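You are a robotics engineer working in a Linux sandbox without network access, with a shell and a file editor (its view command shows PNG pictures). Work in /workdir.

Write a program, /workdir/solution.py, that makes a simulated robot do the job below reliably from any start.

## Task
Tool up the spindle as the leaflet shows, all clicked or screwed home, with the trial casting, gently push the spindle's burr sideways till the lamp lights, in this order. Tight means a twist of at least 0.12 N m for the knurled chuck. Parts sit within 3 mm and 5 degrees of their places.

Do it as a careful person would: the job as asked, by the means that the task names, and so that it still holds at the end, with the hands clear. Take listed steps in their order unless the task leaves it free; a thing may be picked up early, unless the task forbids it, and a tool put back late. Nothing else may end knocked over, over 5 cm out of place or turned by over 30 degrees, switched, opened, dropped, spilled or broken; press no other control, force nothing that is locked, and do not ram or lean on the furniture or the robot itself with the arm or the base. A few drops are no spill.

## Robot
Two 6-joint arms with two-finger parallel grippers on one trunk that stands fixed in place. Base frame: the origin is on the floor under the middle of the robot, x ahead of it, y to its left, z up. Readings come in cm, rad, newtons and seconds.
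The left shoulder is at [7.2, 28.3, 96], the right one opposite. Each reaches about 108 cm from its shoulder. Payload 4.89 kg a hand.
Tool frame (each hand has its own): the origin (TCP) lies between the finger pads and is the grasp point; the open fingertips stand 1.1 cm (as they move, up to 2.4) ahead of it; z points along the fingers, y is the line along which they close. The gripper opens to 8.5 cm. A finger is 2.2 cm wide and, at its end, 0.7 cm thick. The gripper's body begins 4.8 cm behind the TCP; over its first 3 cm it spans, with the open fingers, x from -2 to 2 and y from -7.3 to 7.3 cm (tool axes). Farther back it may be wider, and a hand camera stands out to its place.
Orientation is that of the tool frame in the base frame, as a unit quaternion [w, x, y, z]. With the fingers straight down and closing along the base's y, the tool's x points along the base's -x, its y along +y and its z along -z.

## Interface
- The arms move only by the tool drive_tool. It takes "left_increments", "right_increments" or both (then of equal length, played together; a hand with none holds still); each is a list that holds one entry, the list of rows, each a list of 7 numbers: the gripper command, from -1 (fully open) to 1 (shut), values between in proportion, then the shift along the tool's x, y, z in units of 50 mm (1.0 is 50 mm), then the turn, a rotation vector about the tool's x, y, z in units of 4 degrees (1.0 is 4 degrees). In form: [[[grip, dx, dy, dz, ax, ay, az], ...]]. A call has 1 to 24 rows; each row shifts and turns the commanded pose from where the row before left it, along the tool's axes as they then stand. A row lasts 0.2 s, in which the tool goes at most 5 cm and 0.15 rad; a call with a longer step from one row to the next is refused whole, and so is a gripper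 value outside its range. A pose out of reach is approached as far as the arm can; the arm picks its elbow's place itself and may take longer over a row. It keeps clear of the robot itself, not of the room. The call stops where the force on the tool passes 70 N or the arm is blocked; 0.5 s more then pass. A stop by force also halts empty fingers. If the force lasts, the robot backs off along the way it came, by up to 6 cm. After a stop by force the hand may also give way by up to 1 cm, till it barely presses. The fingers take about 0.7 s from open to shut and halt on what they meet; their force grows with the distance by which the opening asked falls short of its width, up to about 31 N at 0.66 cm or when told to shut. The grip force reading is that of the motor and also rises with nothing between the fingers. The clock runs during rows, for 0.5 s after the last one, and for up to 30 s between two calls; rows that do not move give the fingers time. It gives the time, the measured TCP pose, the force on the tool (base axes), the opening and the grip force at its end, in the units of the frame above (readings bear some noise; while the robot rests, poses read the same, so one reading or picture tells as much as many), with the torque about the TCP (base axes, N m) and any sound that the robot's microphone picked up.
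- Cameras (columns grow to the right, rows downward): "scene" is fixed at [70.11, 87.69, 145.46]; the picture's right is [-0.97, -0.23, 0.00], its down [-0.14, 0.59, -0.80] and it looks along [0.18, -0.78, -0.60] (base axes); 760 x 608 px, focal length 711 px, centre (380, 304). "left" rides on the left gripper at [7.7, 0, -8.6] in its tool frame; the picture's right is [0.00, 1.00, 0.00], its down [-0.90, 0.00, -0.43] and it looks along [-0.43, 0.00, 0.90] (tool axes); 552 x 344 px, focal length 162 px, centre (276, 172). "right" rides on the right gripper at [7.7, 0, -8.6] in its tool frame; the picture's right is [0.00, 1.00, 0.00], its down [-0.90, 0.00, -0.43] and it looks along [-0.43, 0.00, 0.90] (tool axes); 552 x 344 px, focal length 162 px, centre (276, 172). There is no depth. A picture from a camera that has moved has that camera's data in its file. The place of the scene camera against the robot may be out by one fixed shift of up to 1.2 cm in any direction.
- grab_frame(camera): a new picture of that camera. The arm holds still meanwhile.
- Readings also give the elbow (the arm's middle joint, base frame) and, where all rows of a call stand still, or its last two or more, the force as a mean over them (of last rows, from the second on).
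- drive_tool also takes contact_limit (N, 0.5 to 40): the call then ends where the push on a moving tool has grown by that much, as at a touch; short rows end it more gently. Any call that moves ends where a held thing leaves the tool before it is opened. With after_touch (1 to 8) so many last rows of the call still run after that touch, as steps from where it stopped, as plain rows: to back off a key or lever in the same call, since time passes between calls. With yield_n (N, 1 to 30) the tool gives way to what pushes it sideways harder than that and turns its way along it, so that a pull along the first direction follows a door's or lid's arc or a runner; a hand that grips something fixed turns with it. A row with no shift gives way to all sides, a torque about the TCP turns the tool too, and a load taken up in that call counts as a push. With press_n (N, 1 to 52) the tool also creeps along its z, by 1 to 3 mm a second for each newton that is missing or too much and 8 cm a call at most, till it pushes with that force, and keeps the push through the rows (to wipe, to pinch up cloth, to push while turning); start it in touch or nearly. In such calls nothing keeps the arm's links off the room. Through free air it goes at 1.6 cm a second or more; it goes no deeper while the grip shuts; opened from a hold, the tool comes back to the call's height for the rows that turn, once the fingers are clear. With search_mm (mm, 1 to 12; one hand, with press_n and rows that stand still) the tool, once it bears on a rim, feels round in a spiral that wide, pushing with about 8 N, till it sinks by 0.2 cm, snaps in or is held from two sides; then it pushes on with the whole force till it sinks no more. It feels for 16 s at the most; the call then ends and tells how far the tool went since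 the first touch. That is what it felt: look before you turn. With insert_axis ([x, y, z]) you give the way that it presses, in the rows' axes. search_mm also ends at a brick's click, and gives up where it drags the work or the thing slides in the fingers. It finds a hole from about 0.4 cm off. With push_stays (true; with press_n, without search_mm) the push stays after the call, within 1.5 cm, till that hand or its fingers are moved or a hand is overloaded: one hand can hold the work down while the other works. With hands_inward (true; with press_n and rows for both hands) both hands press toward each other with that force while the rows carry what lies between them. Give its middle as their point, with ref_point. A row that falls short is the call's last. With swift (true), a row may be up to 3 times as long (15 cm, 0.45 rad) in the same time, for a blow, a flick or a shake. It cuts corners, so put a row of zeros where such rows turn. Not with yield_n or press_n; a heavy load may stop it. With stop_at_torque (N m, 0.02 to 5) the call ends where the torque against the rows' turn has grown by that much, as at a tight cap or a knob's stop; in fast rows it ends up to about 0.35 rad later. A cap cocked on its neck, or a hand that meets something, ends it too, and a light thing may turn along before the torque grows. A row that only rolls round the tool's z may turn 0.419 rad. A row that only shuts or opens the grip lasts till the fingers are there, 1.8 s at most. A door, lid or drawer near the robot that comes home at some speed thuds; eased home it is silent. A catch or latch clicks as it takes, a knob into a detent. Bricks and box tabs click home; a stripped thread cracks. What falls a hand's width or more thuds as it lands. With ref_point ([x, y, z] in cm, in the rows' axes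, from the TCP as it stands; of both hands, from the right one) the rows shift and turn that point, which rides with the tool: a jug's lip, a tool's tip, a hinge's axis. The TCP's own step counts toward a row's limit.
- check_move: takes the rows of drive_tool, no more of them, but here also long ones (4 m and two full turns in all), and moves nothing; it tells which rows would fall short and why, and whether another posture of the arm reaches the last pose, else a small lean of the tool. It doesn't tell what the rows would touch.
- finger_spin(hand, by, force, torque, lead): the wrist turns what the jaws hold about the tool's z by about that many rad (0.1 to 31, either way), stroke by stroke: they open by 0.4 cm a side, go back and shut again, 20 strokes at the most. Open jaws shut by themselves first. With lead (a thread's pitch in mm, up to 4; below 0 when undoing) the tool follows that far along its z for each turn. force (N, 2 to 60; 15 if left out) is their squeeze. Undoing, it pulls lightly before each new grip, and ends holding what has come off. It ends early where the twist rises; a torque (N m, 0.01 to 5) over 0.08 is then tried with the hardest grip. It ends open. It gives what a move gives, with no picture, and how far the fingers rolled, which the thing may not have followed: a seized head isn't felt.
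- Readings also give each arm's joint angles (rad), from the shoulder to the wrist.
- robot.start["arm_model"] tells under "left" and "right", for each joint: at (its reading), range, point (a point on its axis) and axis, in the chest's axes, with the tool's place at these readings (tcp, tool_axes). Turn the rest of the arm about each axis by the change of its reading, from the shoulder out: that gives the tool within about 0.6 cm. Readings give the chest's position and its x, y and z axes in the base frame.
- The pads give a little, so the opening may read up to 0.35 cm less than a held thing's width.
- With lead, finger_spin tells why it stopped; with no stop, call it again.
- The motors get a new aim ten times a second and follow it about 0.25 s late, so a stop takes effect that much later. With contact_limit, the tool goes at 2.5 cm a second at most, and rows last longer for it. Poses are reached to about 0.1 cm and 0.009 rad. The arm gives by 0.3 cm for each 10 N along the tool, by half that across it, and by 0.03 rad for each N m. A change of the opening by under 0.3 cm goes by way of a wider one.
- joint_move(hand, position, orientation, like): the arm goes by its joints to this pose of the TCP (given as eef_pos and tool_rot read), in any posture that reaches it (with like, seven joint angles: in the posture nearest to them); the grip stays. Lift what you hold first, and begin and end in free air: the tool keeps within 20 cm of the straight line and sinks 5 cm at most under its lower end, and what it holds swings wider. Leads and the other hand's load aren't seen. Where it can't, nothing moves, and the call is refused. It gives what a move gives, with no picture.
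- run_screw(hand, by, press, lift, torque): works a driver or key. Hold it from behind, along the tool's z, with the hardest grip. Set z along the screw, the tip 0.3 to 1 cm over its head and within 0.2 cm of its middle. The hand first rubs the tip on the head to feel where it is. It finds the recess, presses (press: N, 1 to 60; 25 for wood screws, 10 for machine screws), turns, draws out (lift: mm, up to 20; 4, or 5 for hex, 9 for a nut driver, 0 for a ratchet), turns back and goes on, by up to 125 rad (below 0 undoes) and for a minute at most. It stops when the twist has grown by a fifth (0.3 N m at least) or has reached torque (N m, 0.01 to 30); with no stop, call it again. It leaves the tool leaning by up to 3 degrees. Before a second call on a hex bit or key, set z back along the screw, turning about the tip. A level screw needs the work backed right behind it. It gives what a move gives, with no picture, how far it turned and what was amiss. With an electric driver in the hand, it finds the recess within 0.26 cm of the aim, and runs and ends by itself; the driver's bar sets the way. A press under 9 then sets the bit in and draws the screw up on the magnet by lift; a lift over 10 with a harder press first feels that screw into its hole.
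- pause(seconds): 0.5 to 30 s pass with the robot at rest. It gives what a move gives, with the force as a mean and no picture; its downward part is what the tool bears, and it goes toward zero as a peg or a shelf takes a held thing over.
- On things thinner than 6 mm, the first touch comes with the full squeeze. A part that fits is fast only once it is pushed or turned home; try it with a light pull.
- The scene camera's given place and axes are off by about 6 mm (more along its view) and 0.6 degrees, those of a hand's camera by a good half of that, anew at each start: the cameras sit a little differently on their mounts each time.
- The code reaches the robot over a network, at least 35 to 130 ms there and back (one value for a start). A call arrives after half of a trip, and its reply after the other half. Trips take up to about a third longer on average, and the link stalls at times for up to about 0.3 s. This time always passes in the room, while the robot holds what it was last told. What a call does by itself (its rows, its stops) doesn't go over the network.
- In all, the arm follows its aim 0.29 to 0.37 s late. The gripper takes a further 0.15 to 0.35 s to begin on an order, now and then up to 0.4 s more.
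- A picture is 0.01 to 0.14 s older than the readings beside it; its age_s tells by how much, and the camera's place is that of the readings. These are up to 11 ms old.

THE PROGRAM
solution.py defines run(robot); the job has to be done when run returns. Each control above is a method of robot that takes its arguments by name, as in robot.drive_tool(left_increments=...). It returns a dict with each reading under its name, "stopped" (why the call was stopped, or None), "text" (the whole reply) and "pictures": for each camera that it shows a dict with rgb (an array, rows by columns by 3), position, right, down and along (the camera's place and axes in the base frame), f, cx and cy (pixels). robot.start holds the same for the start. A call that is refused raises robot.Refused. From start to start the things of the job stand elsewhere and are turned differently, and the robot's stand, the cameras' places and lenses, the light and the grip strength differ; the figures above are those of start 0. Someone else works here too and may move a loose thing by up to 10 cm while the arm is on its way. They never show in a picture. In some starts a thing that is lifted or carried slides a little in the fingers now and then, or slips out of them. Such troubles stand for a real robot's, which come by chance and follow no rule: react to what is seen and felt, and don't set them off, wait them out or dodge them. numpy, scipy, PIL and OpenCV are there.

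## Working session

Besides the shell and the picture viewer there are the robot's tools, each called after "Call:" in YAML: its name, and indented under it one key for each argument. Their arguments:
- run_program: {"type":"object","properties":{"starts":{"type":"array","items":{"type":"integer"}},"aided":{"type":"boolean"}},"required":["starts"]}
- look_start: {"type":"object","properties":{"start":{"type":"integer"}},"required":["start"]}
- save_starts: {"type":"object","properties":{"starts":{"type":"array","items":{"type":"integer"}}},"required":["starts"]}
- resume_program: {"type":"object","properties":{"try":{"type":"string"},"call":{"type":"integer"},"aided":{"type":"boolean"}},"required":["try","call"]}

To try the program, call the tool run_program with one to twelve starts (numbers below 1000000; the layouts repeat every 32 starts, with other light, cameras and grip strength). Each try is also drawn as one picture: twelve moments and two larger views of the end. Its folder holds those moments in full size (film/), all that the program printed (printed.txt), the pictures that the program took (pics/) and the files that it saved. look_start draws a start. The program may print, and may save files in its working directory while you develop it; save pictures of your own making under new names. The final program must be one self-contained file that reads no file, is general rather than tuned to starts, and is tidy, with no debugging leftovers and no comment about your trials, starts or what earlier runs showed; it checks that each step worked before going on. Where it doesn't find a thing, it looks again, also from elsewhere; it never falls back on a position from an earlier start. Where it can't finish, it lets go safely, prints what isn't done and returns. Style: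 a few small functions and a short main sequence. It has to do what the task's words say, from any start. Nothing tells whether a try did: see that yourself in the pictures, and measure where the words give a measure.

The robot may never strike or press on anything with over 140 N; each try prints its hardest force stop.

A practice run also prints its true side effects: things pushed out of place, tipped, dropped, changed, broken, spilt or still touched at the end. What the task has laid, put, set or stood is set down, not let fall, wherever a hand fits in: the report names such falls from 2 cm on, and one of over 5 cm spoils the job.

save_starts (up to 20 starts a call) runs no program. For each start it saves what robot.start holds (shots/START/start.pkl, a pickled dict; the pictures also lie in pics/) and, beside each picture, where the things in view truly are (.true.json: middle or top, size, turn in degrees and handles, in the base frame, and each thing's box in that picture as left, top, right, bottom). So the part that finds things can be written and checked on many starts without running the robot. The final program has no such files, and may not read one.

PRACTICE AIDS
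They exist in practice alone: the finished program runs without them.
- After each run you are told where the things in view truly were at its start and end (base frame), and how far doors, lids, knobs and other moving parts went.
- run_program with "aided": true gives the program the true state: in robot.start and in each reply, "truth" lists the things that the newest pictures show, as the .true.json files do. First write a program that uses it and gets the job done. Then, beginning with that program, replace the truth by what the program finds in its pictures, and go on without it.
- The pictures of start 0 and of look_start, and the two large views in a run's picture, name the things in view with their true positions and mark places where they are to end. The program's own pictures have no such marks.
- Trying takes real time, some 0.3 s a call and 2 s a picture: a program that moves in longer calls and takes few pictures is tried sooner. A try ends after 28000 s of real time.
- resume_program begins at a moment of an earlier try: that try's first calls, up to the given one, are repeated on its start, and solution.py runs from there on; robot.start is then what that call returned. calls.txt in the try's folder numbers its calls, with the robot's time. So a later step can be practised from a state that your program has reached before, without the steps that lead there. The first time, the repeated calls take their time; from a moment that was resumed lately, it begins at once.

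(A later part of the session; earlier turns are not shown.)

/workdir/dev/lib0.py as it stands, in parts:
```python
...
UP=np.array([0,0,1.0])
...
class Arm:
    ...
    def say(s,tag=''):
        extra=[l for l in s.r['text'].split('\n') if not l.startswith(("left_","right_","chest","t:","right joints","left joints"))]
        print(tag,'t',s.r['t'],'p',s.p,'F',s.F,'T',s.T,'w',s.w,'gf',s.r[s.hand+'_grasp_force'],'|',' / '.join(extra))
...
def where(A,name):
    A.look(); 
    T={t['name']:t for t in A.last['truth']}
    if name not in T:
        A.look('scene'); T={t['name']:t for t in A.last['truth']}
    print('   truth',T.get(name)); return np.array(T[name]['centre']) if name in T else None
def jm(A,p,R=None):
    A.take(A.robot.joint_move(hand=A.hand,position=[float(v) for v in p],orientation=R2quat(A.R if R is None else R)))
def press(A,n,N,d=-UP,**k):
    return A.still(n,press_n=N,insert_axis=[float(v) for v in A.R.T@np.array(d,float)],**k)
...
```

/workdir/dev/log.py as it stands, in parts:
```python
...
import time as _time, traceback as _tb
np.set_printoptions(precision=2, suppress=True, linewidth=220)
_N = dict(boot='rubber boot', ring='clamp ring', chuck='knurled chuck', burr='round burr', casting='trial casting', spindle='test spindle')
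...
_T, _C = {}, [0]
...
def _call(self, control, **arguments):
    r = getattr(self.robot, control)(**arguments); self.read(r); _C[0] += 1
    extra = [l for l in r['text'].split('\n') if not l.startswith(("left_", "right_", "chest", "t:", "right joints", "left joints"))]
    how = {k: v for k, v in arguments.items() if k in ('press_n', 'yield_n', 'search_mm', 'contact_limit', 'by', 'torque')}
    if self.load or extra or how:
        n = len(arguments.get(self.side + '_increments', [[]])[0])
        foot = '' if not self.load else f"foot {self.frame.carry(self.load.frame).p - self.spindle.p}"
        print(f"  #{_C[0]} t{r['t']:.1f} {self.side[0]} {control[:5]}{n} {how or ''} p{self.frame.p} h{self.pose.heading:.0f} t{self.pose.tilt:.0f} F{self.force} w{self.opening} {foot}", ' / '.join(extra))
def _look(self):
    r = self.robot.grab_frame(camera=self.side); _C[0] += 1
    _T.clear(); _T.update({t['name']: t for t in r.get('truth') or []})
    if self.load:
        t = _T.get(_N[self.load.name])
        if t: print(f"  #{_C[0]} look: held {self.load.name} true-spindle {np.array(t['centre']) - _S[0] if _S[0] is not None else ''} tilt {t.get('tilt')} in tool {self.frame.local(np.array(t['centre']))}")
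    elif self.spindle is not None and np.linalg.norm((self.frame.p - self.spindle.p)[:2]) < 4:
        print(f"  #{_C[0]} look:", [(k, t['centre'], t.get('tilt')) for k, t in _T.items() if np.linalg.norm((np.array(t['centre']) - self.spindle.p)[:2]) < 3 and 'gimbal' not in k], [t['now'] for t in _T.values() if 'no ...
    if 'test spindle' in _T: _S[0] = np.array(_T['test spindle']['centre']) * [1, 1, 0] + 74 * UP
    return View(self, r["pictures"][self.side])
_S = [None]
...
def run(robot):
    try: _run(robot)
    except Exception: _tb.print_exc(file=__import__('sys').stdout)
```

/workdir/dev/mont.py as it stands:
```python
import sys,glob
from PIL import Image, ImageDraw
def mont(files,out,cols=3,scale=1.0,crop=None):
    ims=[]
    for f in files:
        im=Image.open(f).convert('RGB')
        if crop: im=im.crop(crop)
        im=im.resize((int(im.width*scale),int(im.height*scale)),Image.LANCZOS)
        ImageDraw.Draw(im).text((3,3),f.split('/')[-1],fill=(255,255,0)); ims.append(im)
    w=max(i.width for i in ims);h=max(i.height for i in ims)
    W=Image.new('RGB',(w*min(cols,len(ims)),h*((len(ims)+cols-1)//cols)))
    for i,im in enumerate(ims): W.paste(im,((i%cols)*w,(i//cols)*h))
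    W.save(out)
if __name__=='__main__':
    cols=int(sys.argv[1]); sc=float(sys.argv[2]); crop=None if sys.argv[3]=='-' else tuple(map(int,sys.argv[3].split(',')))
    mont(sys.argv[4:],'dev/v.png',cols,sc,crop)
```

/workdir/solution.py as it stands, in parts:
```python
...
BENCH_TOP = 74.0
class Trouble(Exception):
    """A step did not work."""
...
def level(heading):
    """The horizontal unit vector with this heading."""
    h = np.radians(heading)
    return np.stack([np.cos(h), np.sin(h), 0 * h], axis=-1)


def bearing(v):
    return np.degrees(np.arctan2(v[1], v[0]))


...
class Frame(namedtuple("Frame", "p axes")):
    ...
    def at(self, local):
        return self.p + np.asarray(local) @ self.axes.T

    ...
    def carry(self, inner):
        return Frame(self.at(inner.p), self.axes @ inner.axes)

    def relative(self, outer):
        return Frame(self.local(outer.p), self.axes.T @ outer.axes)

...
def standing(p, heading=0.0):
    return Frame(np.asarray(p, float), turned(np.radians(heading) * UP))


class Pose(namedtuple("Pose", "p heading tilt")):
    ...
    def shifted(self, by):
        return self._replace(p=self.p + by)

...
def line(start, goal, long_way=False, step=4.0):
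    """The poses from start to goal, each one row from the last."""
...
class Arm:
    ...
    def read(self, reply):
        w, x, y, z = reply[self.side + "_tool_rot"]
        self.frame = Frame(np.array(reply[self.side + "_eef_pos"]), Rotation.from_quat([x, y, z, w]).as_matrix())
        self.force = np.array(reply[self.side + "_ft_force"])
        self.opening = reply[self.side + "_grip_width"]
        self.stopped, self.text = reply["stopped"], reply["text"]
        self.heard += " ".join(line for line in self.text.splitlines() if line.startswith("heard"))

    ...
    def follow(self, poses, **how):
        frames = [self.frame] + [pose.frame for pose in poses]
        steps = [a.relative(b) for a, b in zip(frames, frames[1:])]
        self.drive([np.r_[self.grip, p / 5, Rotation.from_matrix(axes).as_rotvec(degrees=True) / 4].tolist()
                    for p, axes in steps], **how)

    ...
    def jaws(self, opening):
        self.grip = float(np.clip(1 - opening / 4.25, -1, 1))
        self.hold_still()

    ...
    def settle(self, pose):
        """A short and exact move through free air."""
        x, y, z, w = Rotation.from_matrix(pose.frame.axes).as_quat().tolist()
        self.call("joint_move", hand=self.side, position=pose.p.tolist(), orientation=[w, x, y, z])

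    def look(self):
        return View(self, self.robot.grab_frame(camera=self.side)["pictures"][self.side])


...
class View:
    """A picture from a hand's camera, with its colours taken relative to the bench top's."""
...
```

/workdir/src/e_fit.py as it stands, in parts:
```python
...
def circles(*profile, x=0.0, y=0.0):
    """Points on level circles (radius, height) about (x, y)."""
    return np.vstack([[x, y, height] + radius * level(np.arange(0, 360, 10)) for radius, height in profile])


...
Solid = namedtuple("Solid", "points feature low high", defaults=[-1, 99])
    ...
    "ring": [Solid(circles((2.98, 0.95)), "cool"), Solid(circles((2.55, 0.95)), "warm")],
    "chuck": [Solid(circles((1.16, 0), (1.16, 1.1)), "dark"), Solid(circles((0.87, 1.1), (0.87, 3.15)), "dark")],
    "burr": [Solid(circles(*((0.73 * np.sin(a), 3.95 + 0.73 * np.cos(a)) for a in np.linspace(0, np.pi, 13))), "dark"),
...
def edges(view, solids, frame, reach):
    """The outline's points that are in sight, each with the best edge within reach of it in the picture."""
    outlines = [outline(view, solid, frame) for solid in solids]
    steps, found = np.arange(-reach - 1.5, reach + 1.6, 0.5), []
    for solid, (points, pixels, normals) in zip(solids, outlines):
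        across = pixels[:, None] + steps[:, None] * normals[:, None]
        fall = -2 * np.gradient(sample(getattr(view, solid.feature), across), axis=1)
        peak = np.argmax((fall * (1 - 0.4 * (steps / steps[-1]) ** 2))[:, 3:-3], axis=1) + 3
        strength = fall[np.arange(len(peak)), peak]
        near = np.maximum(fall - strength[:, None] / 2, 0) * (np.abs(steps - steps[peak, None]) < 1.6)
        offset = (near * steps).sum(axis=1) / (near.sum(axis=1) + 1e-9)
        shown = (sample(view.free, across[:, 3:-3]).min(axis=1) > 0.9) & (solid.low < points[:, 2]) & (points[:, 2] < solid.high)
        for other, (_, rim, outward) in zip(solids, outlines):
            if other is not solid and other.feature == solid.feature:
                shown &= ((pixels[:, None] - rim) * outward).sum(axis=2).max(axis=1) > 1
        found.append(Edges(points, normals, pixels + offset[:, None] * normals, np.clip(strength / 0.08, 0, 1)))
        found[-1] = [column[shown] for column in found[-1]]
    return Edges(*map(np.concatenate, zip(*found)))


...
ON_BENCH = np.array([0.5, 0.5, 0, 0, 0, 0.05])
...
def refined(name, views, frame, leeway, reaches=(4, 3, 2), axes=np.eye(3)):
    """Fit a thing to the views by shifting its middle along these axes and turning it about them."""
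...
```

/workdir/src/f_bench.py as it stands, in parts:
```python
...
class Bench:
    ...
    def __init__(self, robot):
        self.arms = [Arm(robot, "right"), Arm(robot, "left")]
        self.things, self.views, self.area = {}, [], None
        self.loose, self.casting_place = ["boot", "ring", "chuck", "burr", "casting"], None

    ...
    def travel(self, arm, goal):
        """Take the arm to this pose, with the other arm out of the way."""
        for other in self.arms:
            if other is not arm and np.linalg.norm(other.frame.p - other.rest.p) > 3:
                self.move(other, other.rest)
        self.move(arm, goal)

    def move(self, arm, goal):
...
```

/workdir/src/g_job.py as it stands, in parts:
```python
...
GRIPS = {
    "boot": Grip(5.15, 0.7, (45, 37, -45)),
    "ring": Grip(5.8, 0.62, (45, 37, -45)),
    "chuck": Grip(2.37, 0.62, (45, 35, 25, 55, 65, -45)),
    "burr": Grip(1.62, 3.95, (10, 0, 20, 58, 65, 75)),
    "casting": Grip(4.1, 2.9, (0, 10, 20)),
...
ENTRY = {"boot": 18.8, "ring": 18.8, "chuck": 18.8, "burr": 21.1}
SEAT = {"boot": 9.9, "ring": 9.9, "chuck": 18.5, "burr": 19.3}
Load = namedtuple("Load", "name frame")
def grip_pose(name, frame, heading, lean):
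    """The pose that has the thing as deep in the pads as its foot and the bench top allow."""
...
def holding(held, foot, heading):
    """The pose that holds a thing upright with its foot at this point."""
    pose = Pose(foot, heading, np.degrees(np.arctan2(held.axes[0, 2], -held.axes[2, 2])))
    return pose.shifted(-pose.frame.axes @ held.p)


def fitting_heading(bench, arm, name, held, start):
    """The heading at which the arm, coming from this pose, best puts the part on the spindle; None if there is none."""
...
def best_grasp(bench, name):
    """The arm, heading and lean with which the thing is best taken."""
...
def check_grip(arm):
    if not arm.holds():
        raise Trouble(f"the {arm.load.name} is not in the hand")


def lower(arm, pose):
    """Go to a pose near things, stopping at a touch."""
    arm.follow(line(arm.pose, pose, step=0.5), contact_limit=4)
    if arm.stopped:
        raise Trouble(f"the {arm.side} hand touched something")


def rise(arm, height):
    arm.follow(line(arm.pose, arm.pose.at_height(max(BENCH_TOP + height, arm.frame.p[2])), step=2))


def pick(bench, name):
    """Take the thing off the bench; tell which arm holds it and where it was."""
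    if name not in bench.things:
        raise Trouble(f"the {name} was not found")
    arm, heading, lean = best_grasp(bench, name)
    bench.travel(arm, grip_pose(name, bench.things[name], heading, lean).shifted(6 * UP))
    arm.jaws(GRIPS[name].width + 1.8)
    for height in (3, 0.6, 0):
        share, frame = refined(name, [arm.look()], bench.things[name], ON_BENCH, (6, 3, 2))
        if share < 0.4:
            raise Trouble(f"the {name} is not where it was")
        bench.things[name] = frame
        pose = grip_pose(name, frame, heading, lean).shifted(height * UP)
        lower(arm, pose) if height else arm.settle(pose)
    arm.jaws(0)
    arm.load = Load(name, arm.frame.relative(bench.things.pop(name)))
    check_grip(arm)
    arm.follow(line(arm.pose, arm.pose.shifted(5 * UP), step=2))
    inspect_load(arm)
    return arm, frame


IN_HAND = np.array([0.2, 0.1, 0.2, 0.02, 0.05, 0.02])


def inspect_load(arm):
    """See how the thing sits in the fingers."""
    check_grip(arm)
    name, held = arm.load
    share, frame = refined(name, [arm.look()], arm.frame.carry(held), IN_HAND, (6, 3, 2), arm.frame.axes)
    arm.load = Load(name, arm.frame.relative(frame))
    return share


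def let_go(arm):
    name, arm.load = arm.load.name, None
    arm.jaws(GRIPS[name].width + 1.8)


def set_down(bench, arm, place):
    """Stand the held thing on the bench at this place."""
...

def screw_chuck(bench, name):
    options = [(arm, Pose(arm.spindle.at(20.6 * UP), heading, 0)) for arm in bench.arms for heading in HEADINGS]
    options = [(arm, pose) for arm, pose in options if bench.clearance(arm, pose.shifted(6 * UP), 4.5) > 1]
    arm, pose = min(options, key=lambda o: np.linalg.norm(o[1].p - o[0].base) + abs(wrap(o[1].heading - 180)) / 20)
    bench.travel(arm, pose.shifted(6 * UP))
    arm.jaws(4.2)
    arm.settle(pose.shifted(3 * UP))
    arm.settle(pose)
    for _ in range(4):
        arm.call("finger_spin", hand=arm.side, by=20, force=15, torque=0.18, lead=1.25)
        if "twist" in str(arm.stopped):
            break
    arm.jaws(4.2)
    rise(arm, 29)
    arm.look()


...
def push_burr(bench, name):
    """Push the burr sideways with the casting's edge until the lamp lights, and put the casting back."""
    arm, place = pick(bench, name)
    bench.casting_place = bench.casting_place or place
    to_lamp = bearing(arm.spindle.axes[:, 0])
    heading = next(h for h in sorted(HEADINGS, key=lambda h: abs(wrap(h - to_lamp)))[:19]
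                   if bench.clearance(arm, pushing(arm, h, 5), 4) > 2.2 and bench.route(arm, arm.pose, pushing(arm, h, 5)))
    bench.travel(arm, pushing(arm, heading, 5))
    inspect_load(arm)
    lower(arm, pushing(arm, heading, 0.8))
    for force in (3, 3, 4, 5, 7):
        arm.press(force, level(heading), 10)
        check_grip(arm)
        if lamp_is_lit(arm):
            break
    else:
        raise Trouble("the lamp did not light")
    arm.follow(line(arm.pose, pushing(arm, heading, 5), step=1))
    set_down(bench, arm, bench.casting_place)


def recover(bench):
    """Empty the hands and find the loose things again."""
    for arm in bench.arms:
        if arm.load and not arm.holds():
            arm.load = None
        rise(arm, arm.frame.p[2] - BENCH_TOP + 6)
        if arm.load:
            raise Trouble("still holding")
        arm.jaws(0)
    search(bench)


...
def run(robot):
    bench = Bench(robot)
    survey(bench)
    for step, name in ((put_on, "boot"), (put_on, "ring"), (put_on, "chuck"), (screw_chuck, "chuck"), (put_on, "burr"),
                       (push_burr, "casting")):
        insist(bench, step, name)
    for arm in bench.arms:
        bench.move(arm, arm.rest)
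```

```bash
cd /workdir && sed -n '/TROUBLE/,/#183/p' runs/023_start4/printed.txt | sed "s/{'press_n'://; s/'yield_n'://; s/'contact_limit'://" | grep "fit\|look\|heard\|stop\|TROU\|locate" | cut -c1-200; P=runs/023_start; python3 dev/mont.py 3 2.6 176,110,376,260 ${P}4/pics/{178,180,183}_right.png ${P}1/pics/{174,178,181}_right.png; ls ${P}4/pics ${P}1/pics | grep png | tr '\n' ' '
```

```text
TROUBLE the chuck is not where it was
locate casting 0.89 [86.08 22.98 74.  ] [0. 0. 1.]
locate chuck 0.9 [ 79.  -32.4  74. ] [0. 0. 1.]
locate burr 0.72 [ 84.96 -23.87  74.  ] [0. 0. 1.]
  #142 fit chuck share 0.76 err [-0.11  0.1  -0.02] tilt est 0.0 true 0
  #144 fit chuck share 0.68 err [-0.14  0.06 -0.02] tilt est 0.0 true 0
  #146 fit chuck share 0.46 err [-0.07  0.17 -0.02] tilt est 0.0 true 0
  #150 look: held chuck true-spindle [  4.1 -30.2   6.5] tilt 0 in tool [-0.03 -0.02  1.39]
  #150 fit chuck share 0.76 err [-0.07  0.06  0.06] tilt est 2.2 true 0
  #153 look: held chuck true-spindle [ 0.  -0.3 22.1] tilt 2 in tool [-0.05  0.06  1.44]
  #153 fit chuck share 0.60 err [-0.16  0.11  0.13] tilt est 1.4 true 2
  #155 look: held chuck true-spindle [ 0.  -0.1 20.7] tilt 1 in tool [-0.03  0.03  1.36]
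  #159 look: [('rubber boot', [75.0, -2.0, 85.5], 0), ('clamp ring', [75.0, -2.0, 84.5], 0), ('knurled chuck', [75.0, -2.0, 94.1], 0), ('test spindle', [75.0, -2.0, 79.4], 0), ('test spindle nose', [7
  #165 t423.8 r finge0 {'by': 20, 'torque': 0.18} p[74.96 -1.97 94.13] h-176 t-1 F[-0.3  0.4 -0.2] w3.71  fingers rolled: 6.667 / strokes: 5 / stopped: the twist at the wrist rose to the torque asked 
  #168 look: [('rubber boot', [75.0, -2.0, 85.5], 0), ('clamp ring', [75.0, -2.0, 84.5], 0), ('knurled chuck', [75.0, -2.0, 93.5], 0), ('test spindle', [75.0, -2.0, 79.4], 0), ('test spindle nose', [7
  #172 fit burr share 0.68 err [-0.15  0.11 -0.03] tilt est 0.0 true 0
  #174 fit burr share 0.72 err [-0.12  0.11 -0.03] tilt est 0.0 true 0
  #176 fit burr share 0.73 err [-0.13  0.09 -0.03] tilt est 0.0 true 0
  #180 look: held burr true-spindle [ 10.1 -22.    7.3] tilt 1 in tool [-0.17 -0.06  2.9 ]
  #180 fit burr share 0.73 err [-0.09  0.05  0.07] tilt est 1.0 true 1
  #183 look: held burr true-spindle [ 0.  -0.2 25.4] tilt 1 in tool [-0.2  -0.07  2.93]
TROUBLE the burr did not go home
000_left.png 000_right.png 000_scene.png 005_right.png 007_right.png 011_left.png 013_left.png 019_right.png 021_right.png 024_right.png 028_right.png 031_right.png 033_right.png 036_right.png 038_right.png 041_right.png 043_right.png 047_left.png 050_left.png 052_left.png 056_left.png 058_left.png 061_left.png 065_left.png 067_left.png 070_left.png 078_right.png 086_right.png 089_right.png 091_right.png 093_right.png 098_left.png 101_left.png 103_left.png 109_right.png 111_right.png 114_right.png 118_right.png 121_right.png 124_right.png 132_right.png 139_right.png 141_right.png 144_right.png 148_right.png 151_right.png 153_right.png 163_right.png 167_right.png 169_right.png 172_right.png 176_right.png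 179_right.png 181_right.png 186_right.png 198_left.png 203_right.png 205_right.png 207_right.png 212_right.png 215_right.png 217_right.png 226_right.png 000_left.png 000_right.png 000_scene.png 005_right.png 007_right.png 011_left.png 014_left.png 019_right.png 021_right.png 024_right.png 028_right.png 031_right.png 033_right.png 036_right.png 038_right.png 041_right.png 043_right.png 047_left.png 050_left.png 052_left.png 056_left.png 059_left.png 061_left.png 064_left.png 066_left.png 069_left.png 078_right.png 080_right.png 083_right.png 087_right.png 091_right.png 093_right.png 102_right.png 106_right.png 109_right.png 111_right.png 115_right.png 119_right.png 121_right.png 132_right.png 137_right.png 139_right.png 141_right.png 149_right.png 151_right.png 153_right.png 155_right.png 160_left.png 162_left.png 164_left.png 171_right.png 173_right.png 175_right.png 180_right.png 183_right.png 185_right.png 190_right.png 201_right.png 205_right.png 207_right.png 209_right.png 213_right.png 217_right.png 219_right.png 228_right.png Traceback (most recent call last):
  File "/workdir/dev/mont.py", line 16, in <module>
    mont(sys.argv[4:],'dev/v.png',cols,sc,crop)
    ~~~~^^^^^^^^^^^^^^^^^^^^^^^^^^^^^^^^^^^^^^^
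  File "/workdir/dev/mont.py", line 6, in mont
    im=Image.open(f).convert('RGB')
       ~~~~~~~~~~^^^
    fp = builtins.open(filename, "rb")
FileNotFoundError: [Errno 2] No such file or directory: 'runs/023_start4/pics/178_right.png'
```

```bash
cd /workdir && P=runs/023_start; python3 dev/mont.py 4 2.6 206,100,346,250 ${P}4/pics/{141,144,176,181,207,212,215,217}_right.png ${P}1/pics/{141,149,151,153,209,213,217,228}_right.png; grep -n "TROUBLE" -B3 runs/023_start4/printed.txt | cut -c1-150
```

```text
53-  #113 fit chuck share 0.68 err [-0.12  0.07 -0.02] tilt est 0.0 true 0
54-  #114 t227.5 r drive5 {'contact_limit': 4} p[ 78.2  -32.69  77.13] h10 t45 F[0.  0.4 0.5] w4.18  
55-  #115 fit chuck share 0.39 err [-0.07  0.16 -0.02] tilt est 0.0 true 0
56:TROUBLE the chuck is not where it was
--
100-  #191 t472.1 r drive16 {'press_n': 6, 'yield_n': 1.5} p[ 74.7   -1.75 100.36] h-60 t2 F[-0.5  0.6  7. ] w1.56 foot [-0.01  0.07 21.24] 
101-  #192 t476.0 r drive16 {'press_n': 8, 'yield_n': 1.5} p[ 74.72  -1.77 100.35] h-60 t2 F[-0.2  0.1  7.4] w1.56 foot [ 0.01  0.05 21.23] 
102-  #193 look: held burr true-spindle [-0.3  0.3 23.5] tilt 9 in tool [-0.19 -0.01  2.84]
103:TROUBLE the burr did not go homeTraceback (most recent call last):
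  File "/workdir/dev/mont.py", line 16, in <module>
    mont(sys.argv[4:],'dev/v.png',cols,sc,crop)
    ~~~~^^^^^^^^^^^^^^^^^^^^^^^^^^^^^^^^^^^^^^^
  File "/workdir/dev/mont.py", line 6, in mont
    im=Image.open(f).convert('RGB')
       ~~~~~~~~~~^^^
    fp = builtins.open(filename, "rb")
FileNotFoundError: [Errno 2] No such file or directory: 'runs/023_start4/pics/144_right.png'
```

View /workdir/dev/v.png

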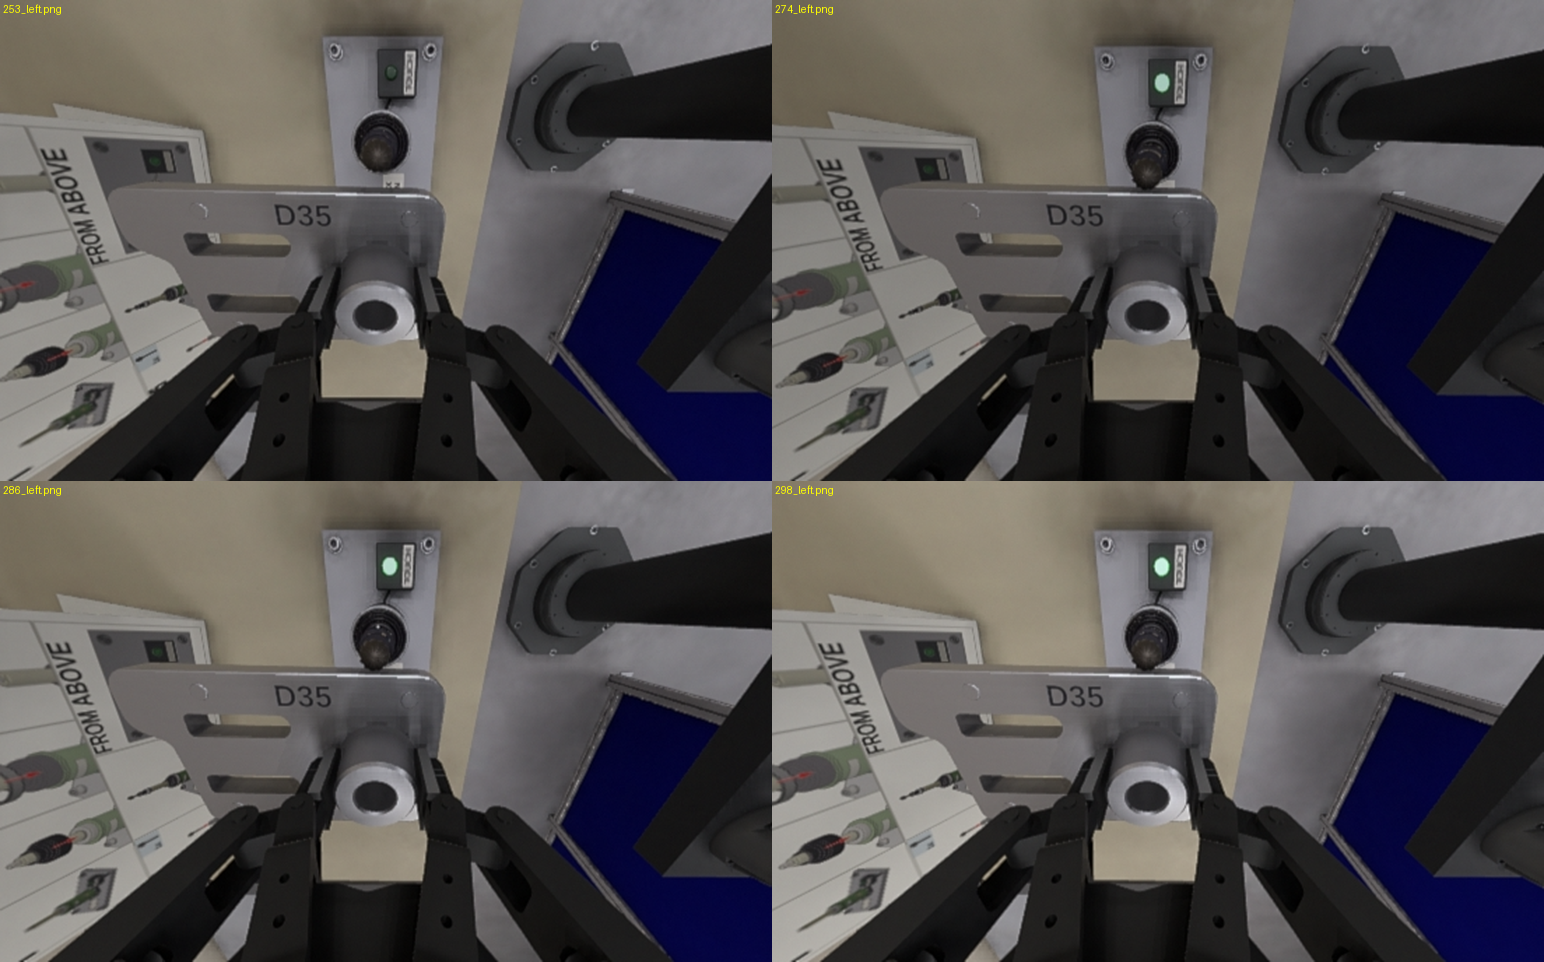

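```bash
cd /workdir && P=runs/023_start; python3 dev/mont.py 4 2.6 206,100,346,250 ${P}1/pics/{167,172,176,181,207,212,215,217}_right.png ${P}4/pics/{141,149,153,155,209,213,217,228}_right.png
```

```text
(no output)
```

View /workdir/dev/v.png

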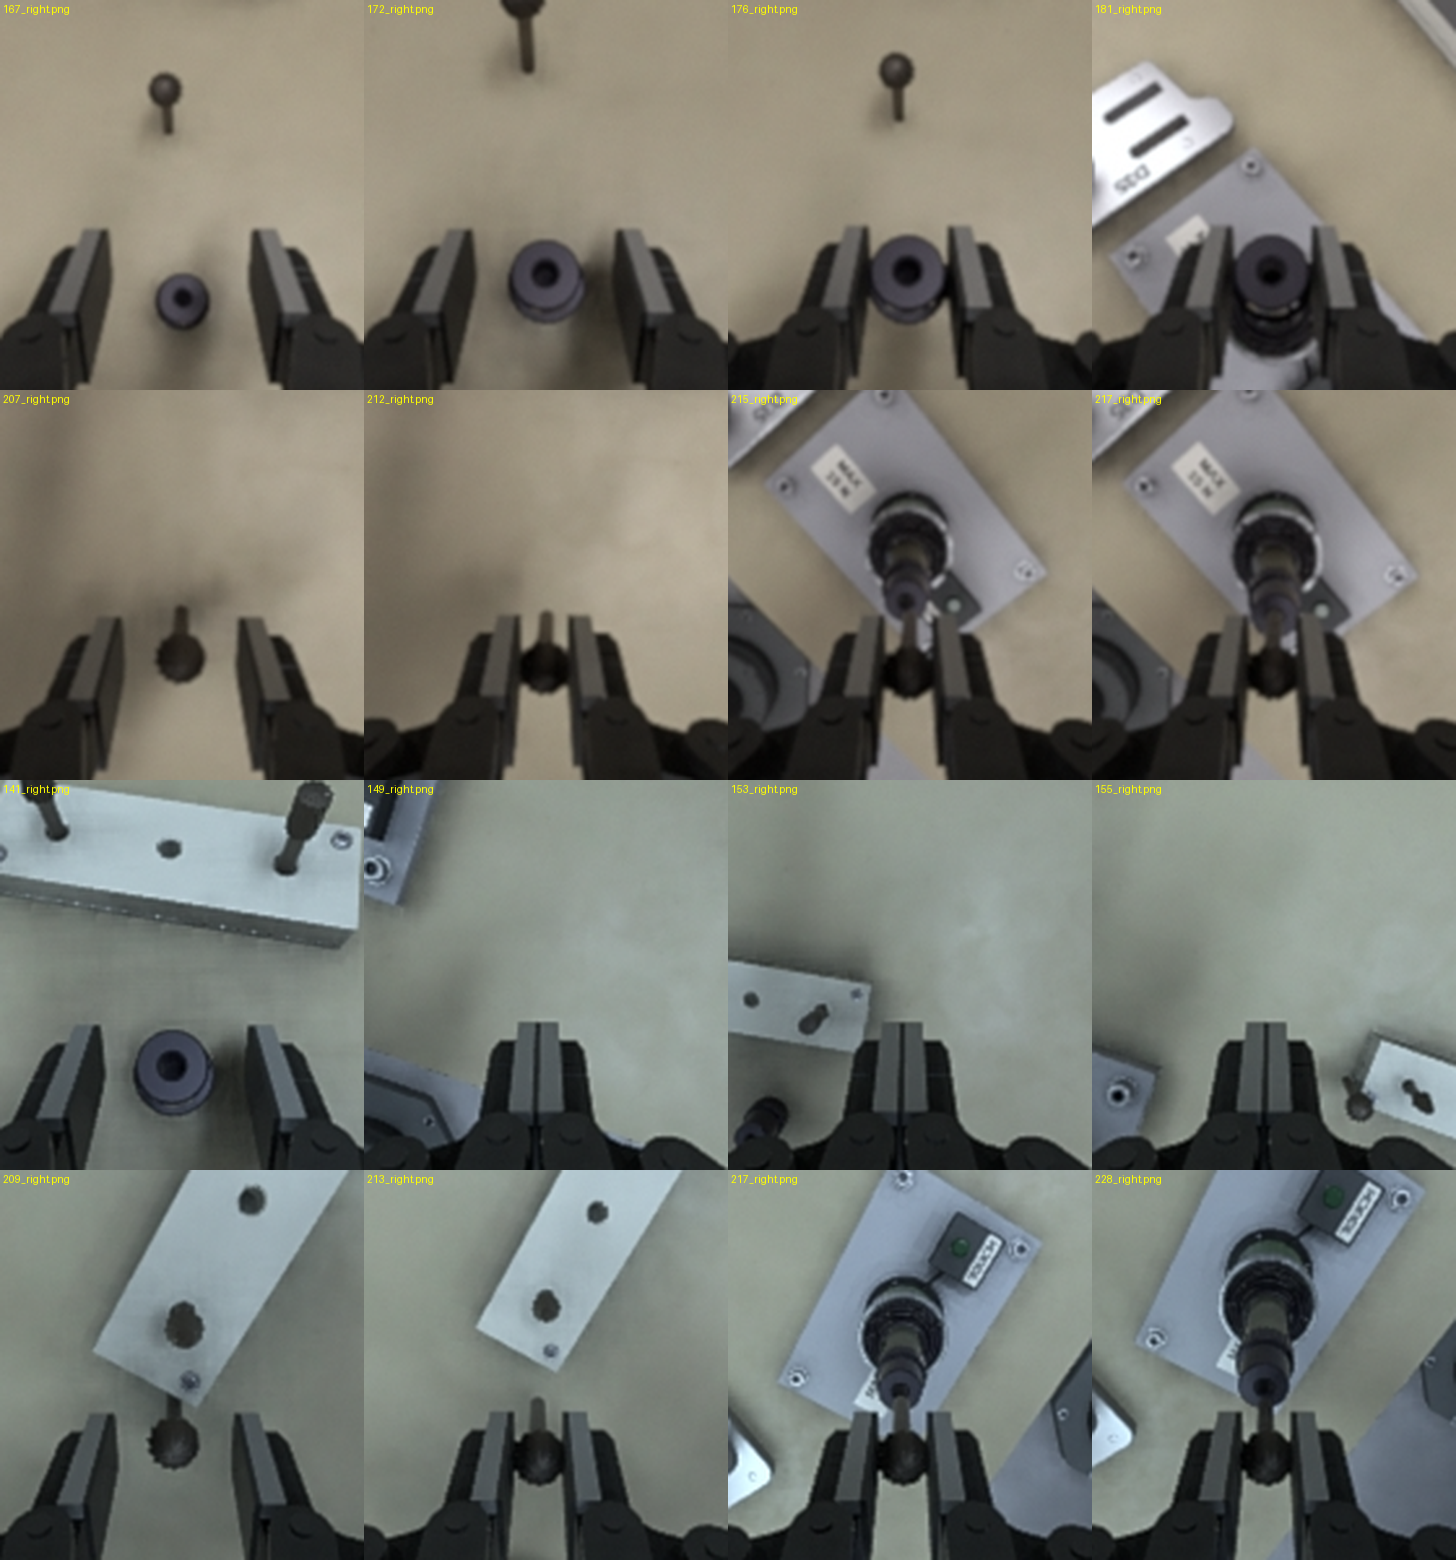

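```bash
cd /workdir && tail -14 runs/023_start1/calls.txt | cut -c1-100; cat > dev/e15.py <<'EOF'
def run(robot):
    A=Arm(robot,'right'); A.grip=1; A.say('start')
    p0=A.p.copy(); R=A.R.copy()
    where(A,'round burr')
    jm(A,p0+[0.15,0.15,0],R); where(A,'round burr')
    press(A,8,3); A.say('press')
    press(A,24,6,search_mm=4); A.say('search'); where(A,'round burr')
EOF
cat dev/lib0.py dev/e15.py > solution.py
```

```text
179 464.2 s drive_tool
180 465.4 s drive_tool
181 465.5 s grab_frame
182 466.6 s joint_move
183 466.7 s grab_frame
184 470.7 s drive_tool
185 474.6 s drive_tool
186 478.6 s drive_tool
187 482.6 s drive_tool
188 486.6 s drive_tool
189 490.5 s drive_tool
190 494.5 s drive_tool
191 494.6 s grab_frame
192 496.2 s drive_tool
```

Call:
resume_program:
  try: "023_start1"
  call: 217
  aided: true

```text
refused: call: 1 to 192 in that try
```

Call:
resume_program:
  try: "023_start1"
  call: 183
  aided: true

```text
start 1: the program ran to its end; ended at 490 s after 6 calls; force stops 0; side effects: ts burr is still touched; picture: runs/024_start1/film.png
truly, at the start (base frame, cm): rubber boot middle [75.3, -12.7, 75.6], turned 40.0 degrees; clamp ring middle [95.4, -8.4, 74.5], turned -51.0 degrees; knurled chuck middle [66.3, -28.7, 75.6], turned -77.0 degrees; round burr middle [74.2, -25.1, 76.4], turned -161.0 degrees; trial casting middle [74.0, 26.6, 76.3], turned 179.0 degrees; test spindle middle [75.0, 8.0, 79.4], turned -90.0 degrees; test spindle nose middle [75.0, 8.0, 88.5], turned to 0.0 degrees (shut -4.0, open 4.0); barrel burr middle [86.5, -25.0, 76.8], turned -90.0 degrees; test spindle gimbal middle [75.0, 8.0, 84.6], turned to 0.0 degrees (shut -4.0, open 4.0); tapered burr middle [86.5, -17.0, 76.9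], turned -90.0 degrees
truly, at the end (base frame, cm): rubber boot middle [75.0, 8.0, 85.5], turned 97.0 degrees; clamp ring middle [75.0, 8.0, 84.5], turned -51.0 degrees; knurled chuck middle [75.0, 8.0, 93.5], turned -38.0 degrees; round burr middle [75.2, 8.3, 97.5], turned -131.0 degrees; trial casting middle [74.0, 26.6, 76.3], turned 179.0 degrees; test spindle middle [75.0, 8.0, 79.4], turned -90.0 degrees; test spindle nose middle [75.0, 8.0, 88.5], turned to 0.2 degrees (shut -4.0, open 4.0); tapered burr middle [86.5, -17.0, 76.9], turned -90.0 degrees; barrel burr middle [86.5, -25.0, 76.8], turned -90.0 degrees; leaflet middle [112.6, 25.9, 87.3], turned -100.0 degrees
truly, parts that move: test spindle nose turns from -4 (shut) to 4 (open) degrees: 0 at the start, 0 to 0.2 on the way, 0.2 at the end; test spindle gimbal turns from -4 (shut) to 4 (open) degrees: 0 at the start, -0.1 to 0 on the way, -0 at the end
start t 469.7 p [ 74.95   8.1  100.76] F [ 0.1  0.  -0.5] T [-0.02 -0.02  0.  ] w 1.57 gf 34.3 | taken
   truth {'name': 'round burr', 'centre': [75.0, 8.1, 98.1], 'size': [1.6, 1.6, 4.8], 'yaw': -131.0, 'tilt': 2, 'foot_top_z': [95.7, 100.5]}
   truth {'name': 'round burr', 'centre': [75.2, 8.3, 98.1], 'size': [1.6, 1.6, 4.8], 'yaw': -131.0, 'tilt': 2, 'foot_top_z': [95.7, 100.5]}
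press t 473.3 p [ 75.08   8.27 100.15] F [-1.  -0.9  4.6] T [-0.01 -0.02  0.02] w 1.57 gf 35.3 | 
search t 490.3 p [75.1   8.3  99.92] F [-0.1  0.9  7.7] T [-0.03  0.05 -0.03] w 1.57 gf 35.3 | the right tool went since the first touch: [0.01, 0.03, -0.22]
   truth {'name': 'round burr', 'centre': [75.2, 8.3, 97.5], 'size': [1.6, 1.6, 4.8], 'yaw': -131.0, 'tilt': 2, 'foot_top_z': [95.1, 99.9]}
```

```bash
cd /workdir && cat > dev/e15.py <<'EOF'
def run(robot):
    A=Arm(robot,'right'); A.grip=1
    p0=A.p.copy(); R=A.R.copy(); p0[2]=100.5
    for dx in np.arange(-2,3)*0.08:
        out=[]
        for dy in np.arange(-4,2)*0.08:
            jm(A,p0+[dx,dy,0.3],R); jm(A,p0+[dx,dy,0],R); s=A.p-p0
            press(A,7,3); e=A.p-p0
            out.append('%5.2f %5.2f>%5.2f %5.2f %s'%(s[0],s[1],e[0],e[1],'IN ' if e[2]<-0.55 else '%.0f '%(e[2]*100)))
            press(A,5,4,UP)
        print(' | '.join(out))
    where(A,'round burr')
EOF
cat dev/lib0.py dev/e15.py > solution.py
```

```text
(no output)
```

Call:
resume_program:
  try: "023_start1"
  call: 183
  aided: true

```text
start 1: the program ran to its end; ended at 647 s after 121 calls; force stops 0; side effects: ts burr is still touched; picture: runs/025_start1/film.png
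truly, at the start (base frame, cm): rubber boot middle [75.3, -12.7, 75.6], turned 40.0 degrees; clamp ring middle [95.4, -8.4, 74.5], turned -51.0 degrees; knurled chuck middle [66.3, -28.7, 75.6], turned -77.0 degrees; round burr middle [74.2, -25.1, 76.4], turned -161.0 degrees; trial casting middle [74.0, 26.6, 76.3], turned 179.0 degrees; test spindle middle [75.0, 8.0, 79.4], turned -90.0 degrees; test spindle nose middle [75.0, 8.0, 88.5], turned to 0.0 degrees (shut -4.0, open 4.0); barrel burr middle [86.5, -25.0, 76.8], turned -90.0 degrees; test spindle gimbal middle [75.0, 8.0, 84.6], turned to 0.0 degrees (shut -4.0, open 4.0); tapered burr middle [86.5, -17.0, 76.9], turned -90.0 degrees
truly, at the end (base frame, cm): rubber boot middle [75.0, 8.0, 85.5], turned 97.0 degrees; clamp ring middle [75.0, 8.0, 84.5], turned -51.0 degrees; knurled chuck middle [75.0, 8.0, 93.5], turned -38.0 degrees; round burr middle [75.1, 8.2, 98.4], turned -131.0 degrees; trial casting middle [74.0, 26.6, 76.3], turned 179.0 degrees; test spindle middle [75.0, 8.0, 79.4], turned -90.0 degrees; test spindle nose middle [75.0, 8.0, 88.5], turned to 0.0 degrees (shut -4.0, open 4.0); tapered burr middle [86.5, -17.0, 76.9], turned -90.0 degrees; barrel burr middle [86.5, -25.0, 76.8], turned -90.0 degrees; leaflet middle [112.6, 25.9, 87.3], turned -100.0 degrees
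truly, parts that move: test spindle nose turns from -4 (shut) to 4 (open) degrees: 0 at the start, -0.4 to 0.5 on the way, 0 at the end; test spindle gimbal turns from -4 (shut) to 4 (open) degrees: 0 at the start, 0 to 0 on the way, 0 at the end
-0.15 -0.29>-0.13 -0.29 -51  | -0.16 -0.22>-0.12 -0.20 IN  | -0.11 -0.18>-0.12 -0.17 IN  | -0.11 -0.04>-0.09 -0.08 IN  | -0.12  0.00>-0.16 -0.05 IN  | -0.14  0.04>-0.14  0.09 IN 
-0.04 -0.31>-0.08 -0.26 IN  | -0.06 -0.19>-0.05 -0.23 IN  | -0.05 -0.19>-0.07 -0.18 IN  | -0.02 -0.06>-0.08 -0.08 IN  | -0.04  0.04>-0.06 -0.07 IN  | -0.04  0.07>-0.03  0.10 IN 
 0.05 -0.30> 0.02 -0.27 IN  |  0.00 -0.23>-0.02 -0.19 IN  |  0.03 -0.16> 0.00 -0.15 IN  |  0.02 -0.09>-0.01 -0.10 IN  |  0.04  0.02> 0.01 -0.01 IN  |  0.03  0.06> 0.05  0.10 IN 
 0.12 -0.34> 0.15 -0.33 -55  |  0.15 -0.22> 0.03 -0.25 IN  |  0.08 -0.15> 0.06 -0.12 IN  |  0.08 -0.05> 0.07 -0.05 IN  |  0.08  0.00> 0.08 -0.01 IN  |  0.10  0.12> 0.10  0.10 IN 
 0.18 -0.31> 0.20 -0.29 IN  |  0.19 -0.19> 0.22 -0.19 IN  |  0.21 -0.21> 0.20 -0.17 IN  |  0.18 -0.07> 0.21 -0.04 IN  |  0.15  0.00> 0.15  0.00 IN  |  0.16  0.08> 0.19  0.08 IN 
   truth {'name': 'round burr', 'centre': [75.1, 8.2, 98.4], 'size': [1.6, 1.6, 4.8], 'yaw': -131.0, 'tilt': 1, 'foot_top_z': [96.1, 100.8]}
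```

```bash
cd /workdir && cat > dev/e15.py <<'EOF'
def run(robot):
    A=Arm(robot,'right'); A.grip=1
    p0=A.p.copy(); R=A.R.copy(); p0[2]=100.4
    where(A,'round burr')
    for dx in np.arange(-2,3)*0.09:
        out=[]
        for dy in np.arange(-3,3)*0.09:
            jm(A,p0+[dx,dy,0.3],R); jm(A,p0+[dx,dy,0],R); s=A.p-p0
            press(A,10,3); e=A.p-p0
            out.append('%3.0f %3.0f>%3.0f %3.0f z%4.0f F%.0f'%(s[0]*100,s[1]*100,e[0]*100,e[1]*100,e[2]*100,A.F[2]))
            press(A,6,4,UP)
        print(' | '.join(out))
EOF
cat dev/lib0.py dev/e15.py > solution.py
```

```text
(no output)
```

Call:
resume_program:
  try: "023_start1"
  call: 183
  aided: true

```text
start 1: the program ran to its end; ended at 671 s after 121 calls; force stops 0; side effects: ts burr is still touched; picture: runs/026_start1/film.png
truly, at the start (base frame, cm): rubber boot middle [75.3, -12.7, 75.6], turned 40.0 degrees; clamp ring middle [95.4, -8.4, 74.5], turned -51.0 degrees; knurled chuck middle [66.3, -28.7, 75.6], turned -77.0 degrees; round burr middle [74.2, -25.1, 76.4], turned -161.0 degrees; trial casting middle [74.0, 26.6, 76.3], turned 179.0 degrees; test spindle middle [75.0, 8.0, 79.4], turned -90.0 degrees; test spindle nose middle [75.0, 8.0, 88.5], turned to 0.0 degrees (shut -4.0, open 4.0); barrel burr middle [86.5, -25.0, 76.8], turned -90.0 degrees; test spindle gimbal middle [75.0, 8.0, 84.6], turned to 0.0 degrees (shut -4.0, open 4.0); tapered burr middle [86.5, -17.0, 76.9], turned -90.0 degrees
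truly, at the end (base frame, cm): rubber boot middle [75.0, 8.0, 85.5], turned 97.0 degrees; clamp ring middle [75.0, 8.0, 84.5], turned -51.0 degrees; knurled chuck middle [75.0, 8.0, 93.5], turned -38.0 degrees; round burr middle [75.2, 8.3, 98.7], turned -131.0 degrees; trial casting middle [74.0, 26.6, 76.3], turned 179.0 degrees; test spindle middle [75.0, 8.0, 79.4], turned -90.0 degrees; test spindle nose middle [75.0, 8.0, 88.5], turned to -0.0 degrees (shut -4.0, open 4.0); tapered burr middle [86.5, -17.0, 76.9], turned -90.0 degrees; barrel burr middle [86.5, -25.0, 76.8], turned -90.0 degrees; leaflet middle [112.6, 25.9, 87.3], turned -100.0 degrees
truly, parts that move: test spindle nose turns from -4 (shut) to 4 (open) degrees: 0 at the start, -0.2 to 0.3 on the way, -0 at the end; test spindle gimbal turns from -4 (shut) to 4 (open) degrees: 0 at the start, 0 to 0 on the way, 0 at the end
   truth {'name': 'round burr', 'centre': [75.0, 8.1, 98.1], 'size': [1.6, 1.6, 4.8], 'yaw': -131.0, 'tilt': 2, 'foot_top_z': [95.7, 100.5]}
-16 -25>-11 -21 z -84 F-0 | -20 -16>-14 -15 z-102 F-0 | -19  -1>-15 -11 z -82 F0 | -10   1>-16  -5 z -61 F-2 | -12  11>-11  11 z -26 F2 | -13  21>-12  23 z -24 F4
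 -5 -29> -8 -21 z-103 F0 |  -4 -10> -5 -18 z-129 F-0 |  -5  -6> -8 -13 z -95 F1 |  -4  -1> -4   0 z -69 F1 |  -4  13> -3  12 z -26 F2 | -10  20> -9  19 z -25 F4
  2 -28> -1 -21 z -59 F0 |   3 -15> -2 -14 z-110 F0 |   2  -6> -1  -8 z-108 F0 |   3   5> -1  -4 z -88 F0 |   4  11>  4  14 z -25 F3 |   4  14>  5  19 z -27 F2
 12 -23> 12 -22 z -28 F4 |  10 -17>  5 -13 z -83 F0 |   9  -9>  6  -9 z -81 F1 |  11   0>  9  -2 z -60 F0 |   7  10>  9   4 z -45 F2 |  12  19> 12  17 z -26 F3
 15 -28> 15 -28 z -28 F3 |  17 -18> 22 -14 z -48 F4 |  20  -5> 20  -4 z -49 F3 |  25   5> 23   0 z -48 F3 |  18   8> 20  10 z -50 F3 |  23  21> 22  22 z -48 F4
```

```bash
cd /workdir && python3 - <<'EOF'
p='src/e_fit.py'; s=open(p).read()
s=s.replace(".sum(axis=2).max(axis=1) > 1\n",".sum(axis=2).max(axis=1) > 0\n")
s=s.replace('''    "chuck": [Solid(circles((1.16, 0), (1.16, 1.1)), "dark"), Solid(circles((0.87, 1.1), (0.87, 3.15)), "dark")],''',
'''    "chuck": [Solid(circles((1.16, 0), (1.16, 1.1)), "dark"), Solid(circles((0.87, 1.1), (0.87, 3.15)), "dark")],''')
open(p,'w').write(s)

p='dev/log.py'; s=open(p).read()
s=s.replace("np.set_printoptions(","""import builtins as _b, pickle as _pk
_F = open('log.txt', 'w'); _LOOKS = []
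def print(*a, **k):
    _b.print(*a, file=_F, flush=True)
    if str(a[0]).startswith(('TROUBLE', 'Not', 'Done', 'Trace')): _b.print(f'#{_C[0]}', *a)
np.set_printoptions(""",1)
s=s.replace('''    return View(self, r["pictures"][self.side])''','''    pic = r["pictures"][self.side]
    _LOOKS.append(dict(call=_C[0], side=self.side, frame=tuple(self.frame), opening=self.opening, mount=self.mount.copy(), colour=self.bench_colour,
                       load=self.load and (self.load.name, tuple(self.load.frame)), spindle=self.spindle and tuple(self.spindle), truth=dict(_T),
                       position=list(pic['position']), by=_tb.extract_stack()[-2].name))
    return View(self, pic)''')
s=s.replace('''    except Exception: _tb.print_exc(file=__import__('sys').stdout)''','''    except Exception: print(_tb.format_exc())
    _pk.dump(_LOOKS, open('looks.pkl', 'wb'))''')
s=s.replace("how = {k: v for","how = ' '.join(f'{k[:5]}={v}' for").replace("'by', 'torque')}","'by', 'torque'))")
open(p,'w').write(s)

p='src/g_job.py'; s=open(p).read()
a=s.index('def pick('); b=s.index('def screw_chuck')
s=s[:a]+'''def pick(bench, name):
    """Take the thing off the bench, and tell which arm holds it."""
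    if name not in bench.things:
        raise Trouble(f"the {name} was not found")
    arm, heading, lean = best_grasp(bench, name)
    bench.travel(arm, grip_pose(name, bench.things[name], heading, lean).shifted(6 * UP))
    arm.jaws(GRIPS[name].width + 1.8)
    for height in (3, 0.6, 0):
        share, frame = refined(name, [arm.look()], bench.things[name], ON_BENCH, (6, 3, 2))
        if share < 0.35:
            raise Trouble(f"the {name} is not where it was")
        bench.things[name] = frame
        pose = grip_pose(name, frame, heading, lean).shifted(height * UP)
        lower(arm, pose) if height else arm.settle(pose)
    arm.jaws(0)
    bench.places.setdefault(name, frame)
    arm.load = Load(name, arm.frame.relative(bench.things.pop(name)))
    check_grip(arm)
    arm.follow(line(arm.pose, arm.pose.shifted(5 * UP), step=2))
    inspect_load(arm)
    return arm


def inspect_load(arm):
    """See how the thing sits in the fingers: where it was gripped, unless it has clearly slid."""
    check_grip(arm)
    name, views, frame = arm.load.name, [arm.look()], arm.frame.carry(arm.load.frame)
    axes = standing(frame.p, arm.pose.heading).axes
    kept = refined(name, views, frame, np.array([0.1, 0.1, 0, 0.03 * (name == "burr"), 0, 0]), (4, 2, 2), axes)
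    slid = refined(name, views, frame, np.array([0.4, 0.1, 0.4, 0.05, 0.15, 0.02]), (10, 6, 3, 2), axes)
    arm.load = Load(name, arm.frame.relative((slid if slid.share > kept.share + 0.25 else kept).frame))


def let_go(arm):
    name, arm.load = arm.load.name, None
    arm.jaws(GRIPS[name].width + 1.8)


def set_down(bench, arm):
    """Stand the held thing where it was first taken from."""
    name, held = arm.load
    place = bench.places[name]
    heading = bearing(place.axes[:, 0]) - bearing(holding(held, place.p, 0).frame.carry(held).axes[:, 0])
    bench.travel(arm, holding(held, place.p + 5 * UP, heading))
    inspect_load(arm)
    lower(arm, holding(arm.load.frame, place.p + UP, heading))
    arm.press(3, -UP, 16)
    bench.things[name] = arm.frame.carry(arm.load.frame)
    let_go(arm)
    rise(arm, 14)


# ---------------------------------------------------------------- the steps of the job

def foot_height(arm):
    return arm.frame.carry(arm.load.frame).p[2] - BENCH_TOP


def creep(arm, force, **how):
    """Press the held part down till it snaps in or sinks no further."""
    before = np.inf
    while "snap" not in arm.heard and foot_height(arm) < before - 0.1:
        before = foot_height(arm)
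        arm.press(force, -UP, 10, **how)
        check_grip(arm)


def feel_home(arm, heading):
    """Press the held part onto the spindle, trying a little to each side if it stops short."""
    name, held = arm.load
    offsets = [0 * UP, *(0.22 * level(np.arange(0, 360, 60)))]
    how = {"yield_n": 1.5} if name in ("boot", "ring") else {}
    arm.heard = ""
    for offset in offsets:
        for height in (0.8, 0.4):
            arm.settle(holding(held, arm.spindle.at((ENTRY[name] + height) * UP) + offset, heading))
        arm.look()
        creep(arm, 4, **how)
        if foot_height(arm) < SEAT[name] + (0.15 if name == "chuck" else 1.0):
            for force in () if name == "chuck" else (7, 10):
                creep(arm, force, **how)
            if name == "chuck" or "snap" in arm.heard:
                return
        while foot_height(arm) < ENTRY[name] + 0.5:
            arm.press(4, UP, 6)
    raise Trouble(f"the {name} did not go home")


def put_on(bench, name):
    """Take a part to the spindle and push it down to its seat."""
    arm = pick(bench, name)
    heading = fitting_heading(bench, arm, name, arm.load.frame, arm.pose)
    bench.travel(arm, holding(arm.load.frame, arm.spindle.at((ENTRY[name] + 2) * UP), heading))
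    feel_home(arm, heading)
    let_go(arm)
    rise(arm, 29)
    arm.look()
    bench.loose.remove(name)
    bench.things[name] = standing(arm.spindle.at(SEAT[name] * UP))


'''+s[b:]
s=s.replace('''    arm, place = pick(bench, name)
    bench.casting_place = bench.casting_place or place
''','''    arm = pick(bench, name)
''')
s=s.replace("set_down(bench, arm, bench.casting_place)","set_down(bench, arm)")
s=s.replace('''            raise Trouble("still holding")''','''            set_down(bench, arm)''')
s=s.replace('''        bench.move(arm, arm.rest)
''','''        bench.move(arm, arm.rest)
    print("Done")
''')
open(p,'w').write(s)
p='src/f_bench.py'; s=open(p).read()
s=s.replace('''self.loose, self.casting_place = ["boot", "ring", "chuck", "burr", "casting"], None''','''self.loose, self.places = ["boot", "ring", "chuck", "burr", "casting"], {}''')
open(p,'w').write(s)
EOF
cat src/*.py dev/log.py > solution.py; cd dev; python3 fake.py 3 24
```

```text
Still running in the background as job /tmp/bash_jobs.1000/c796d83ec355 (pid 4052).
```

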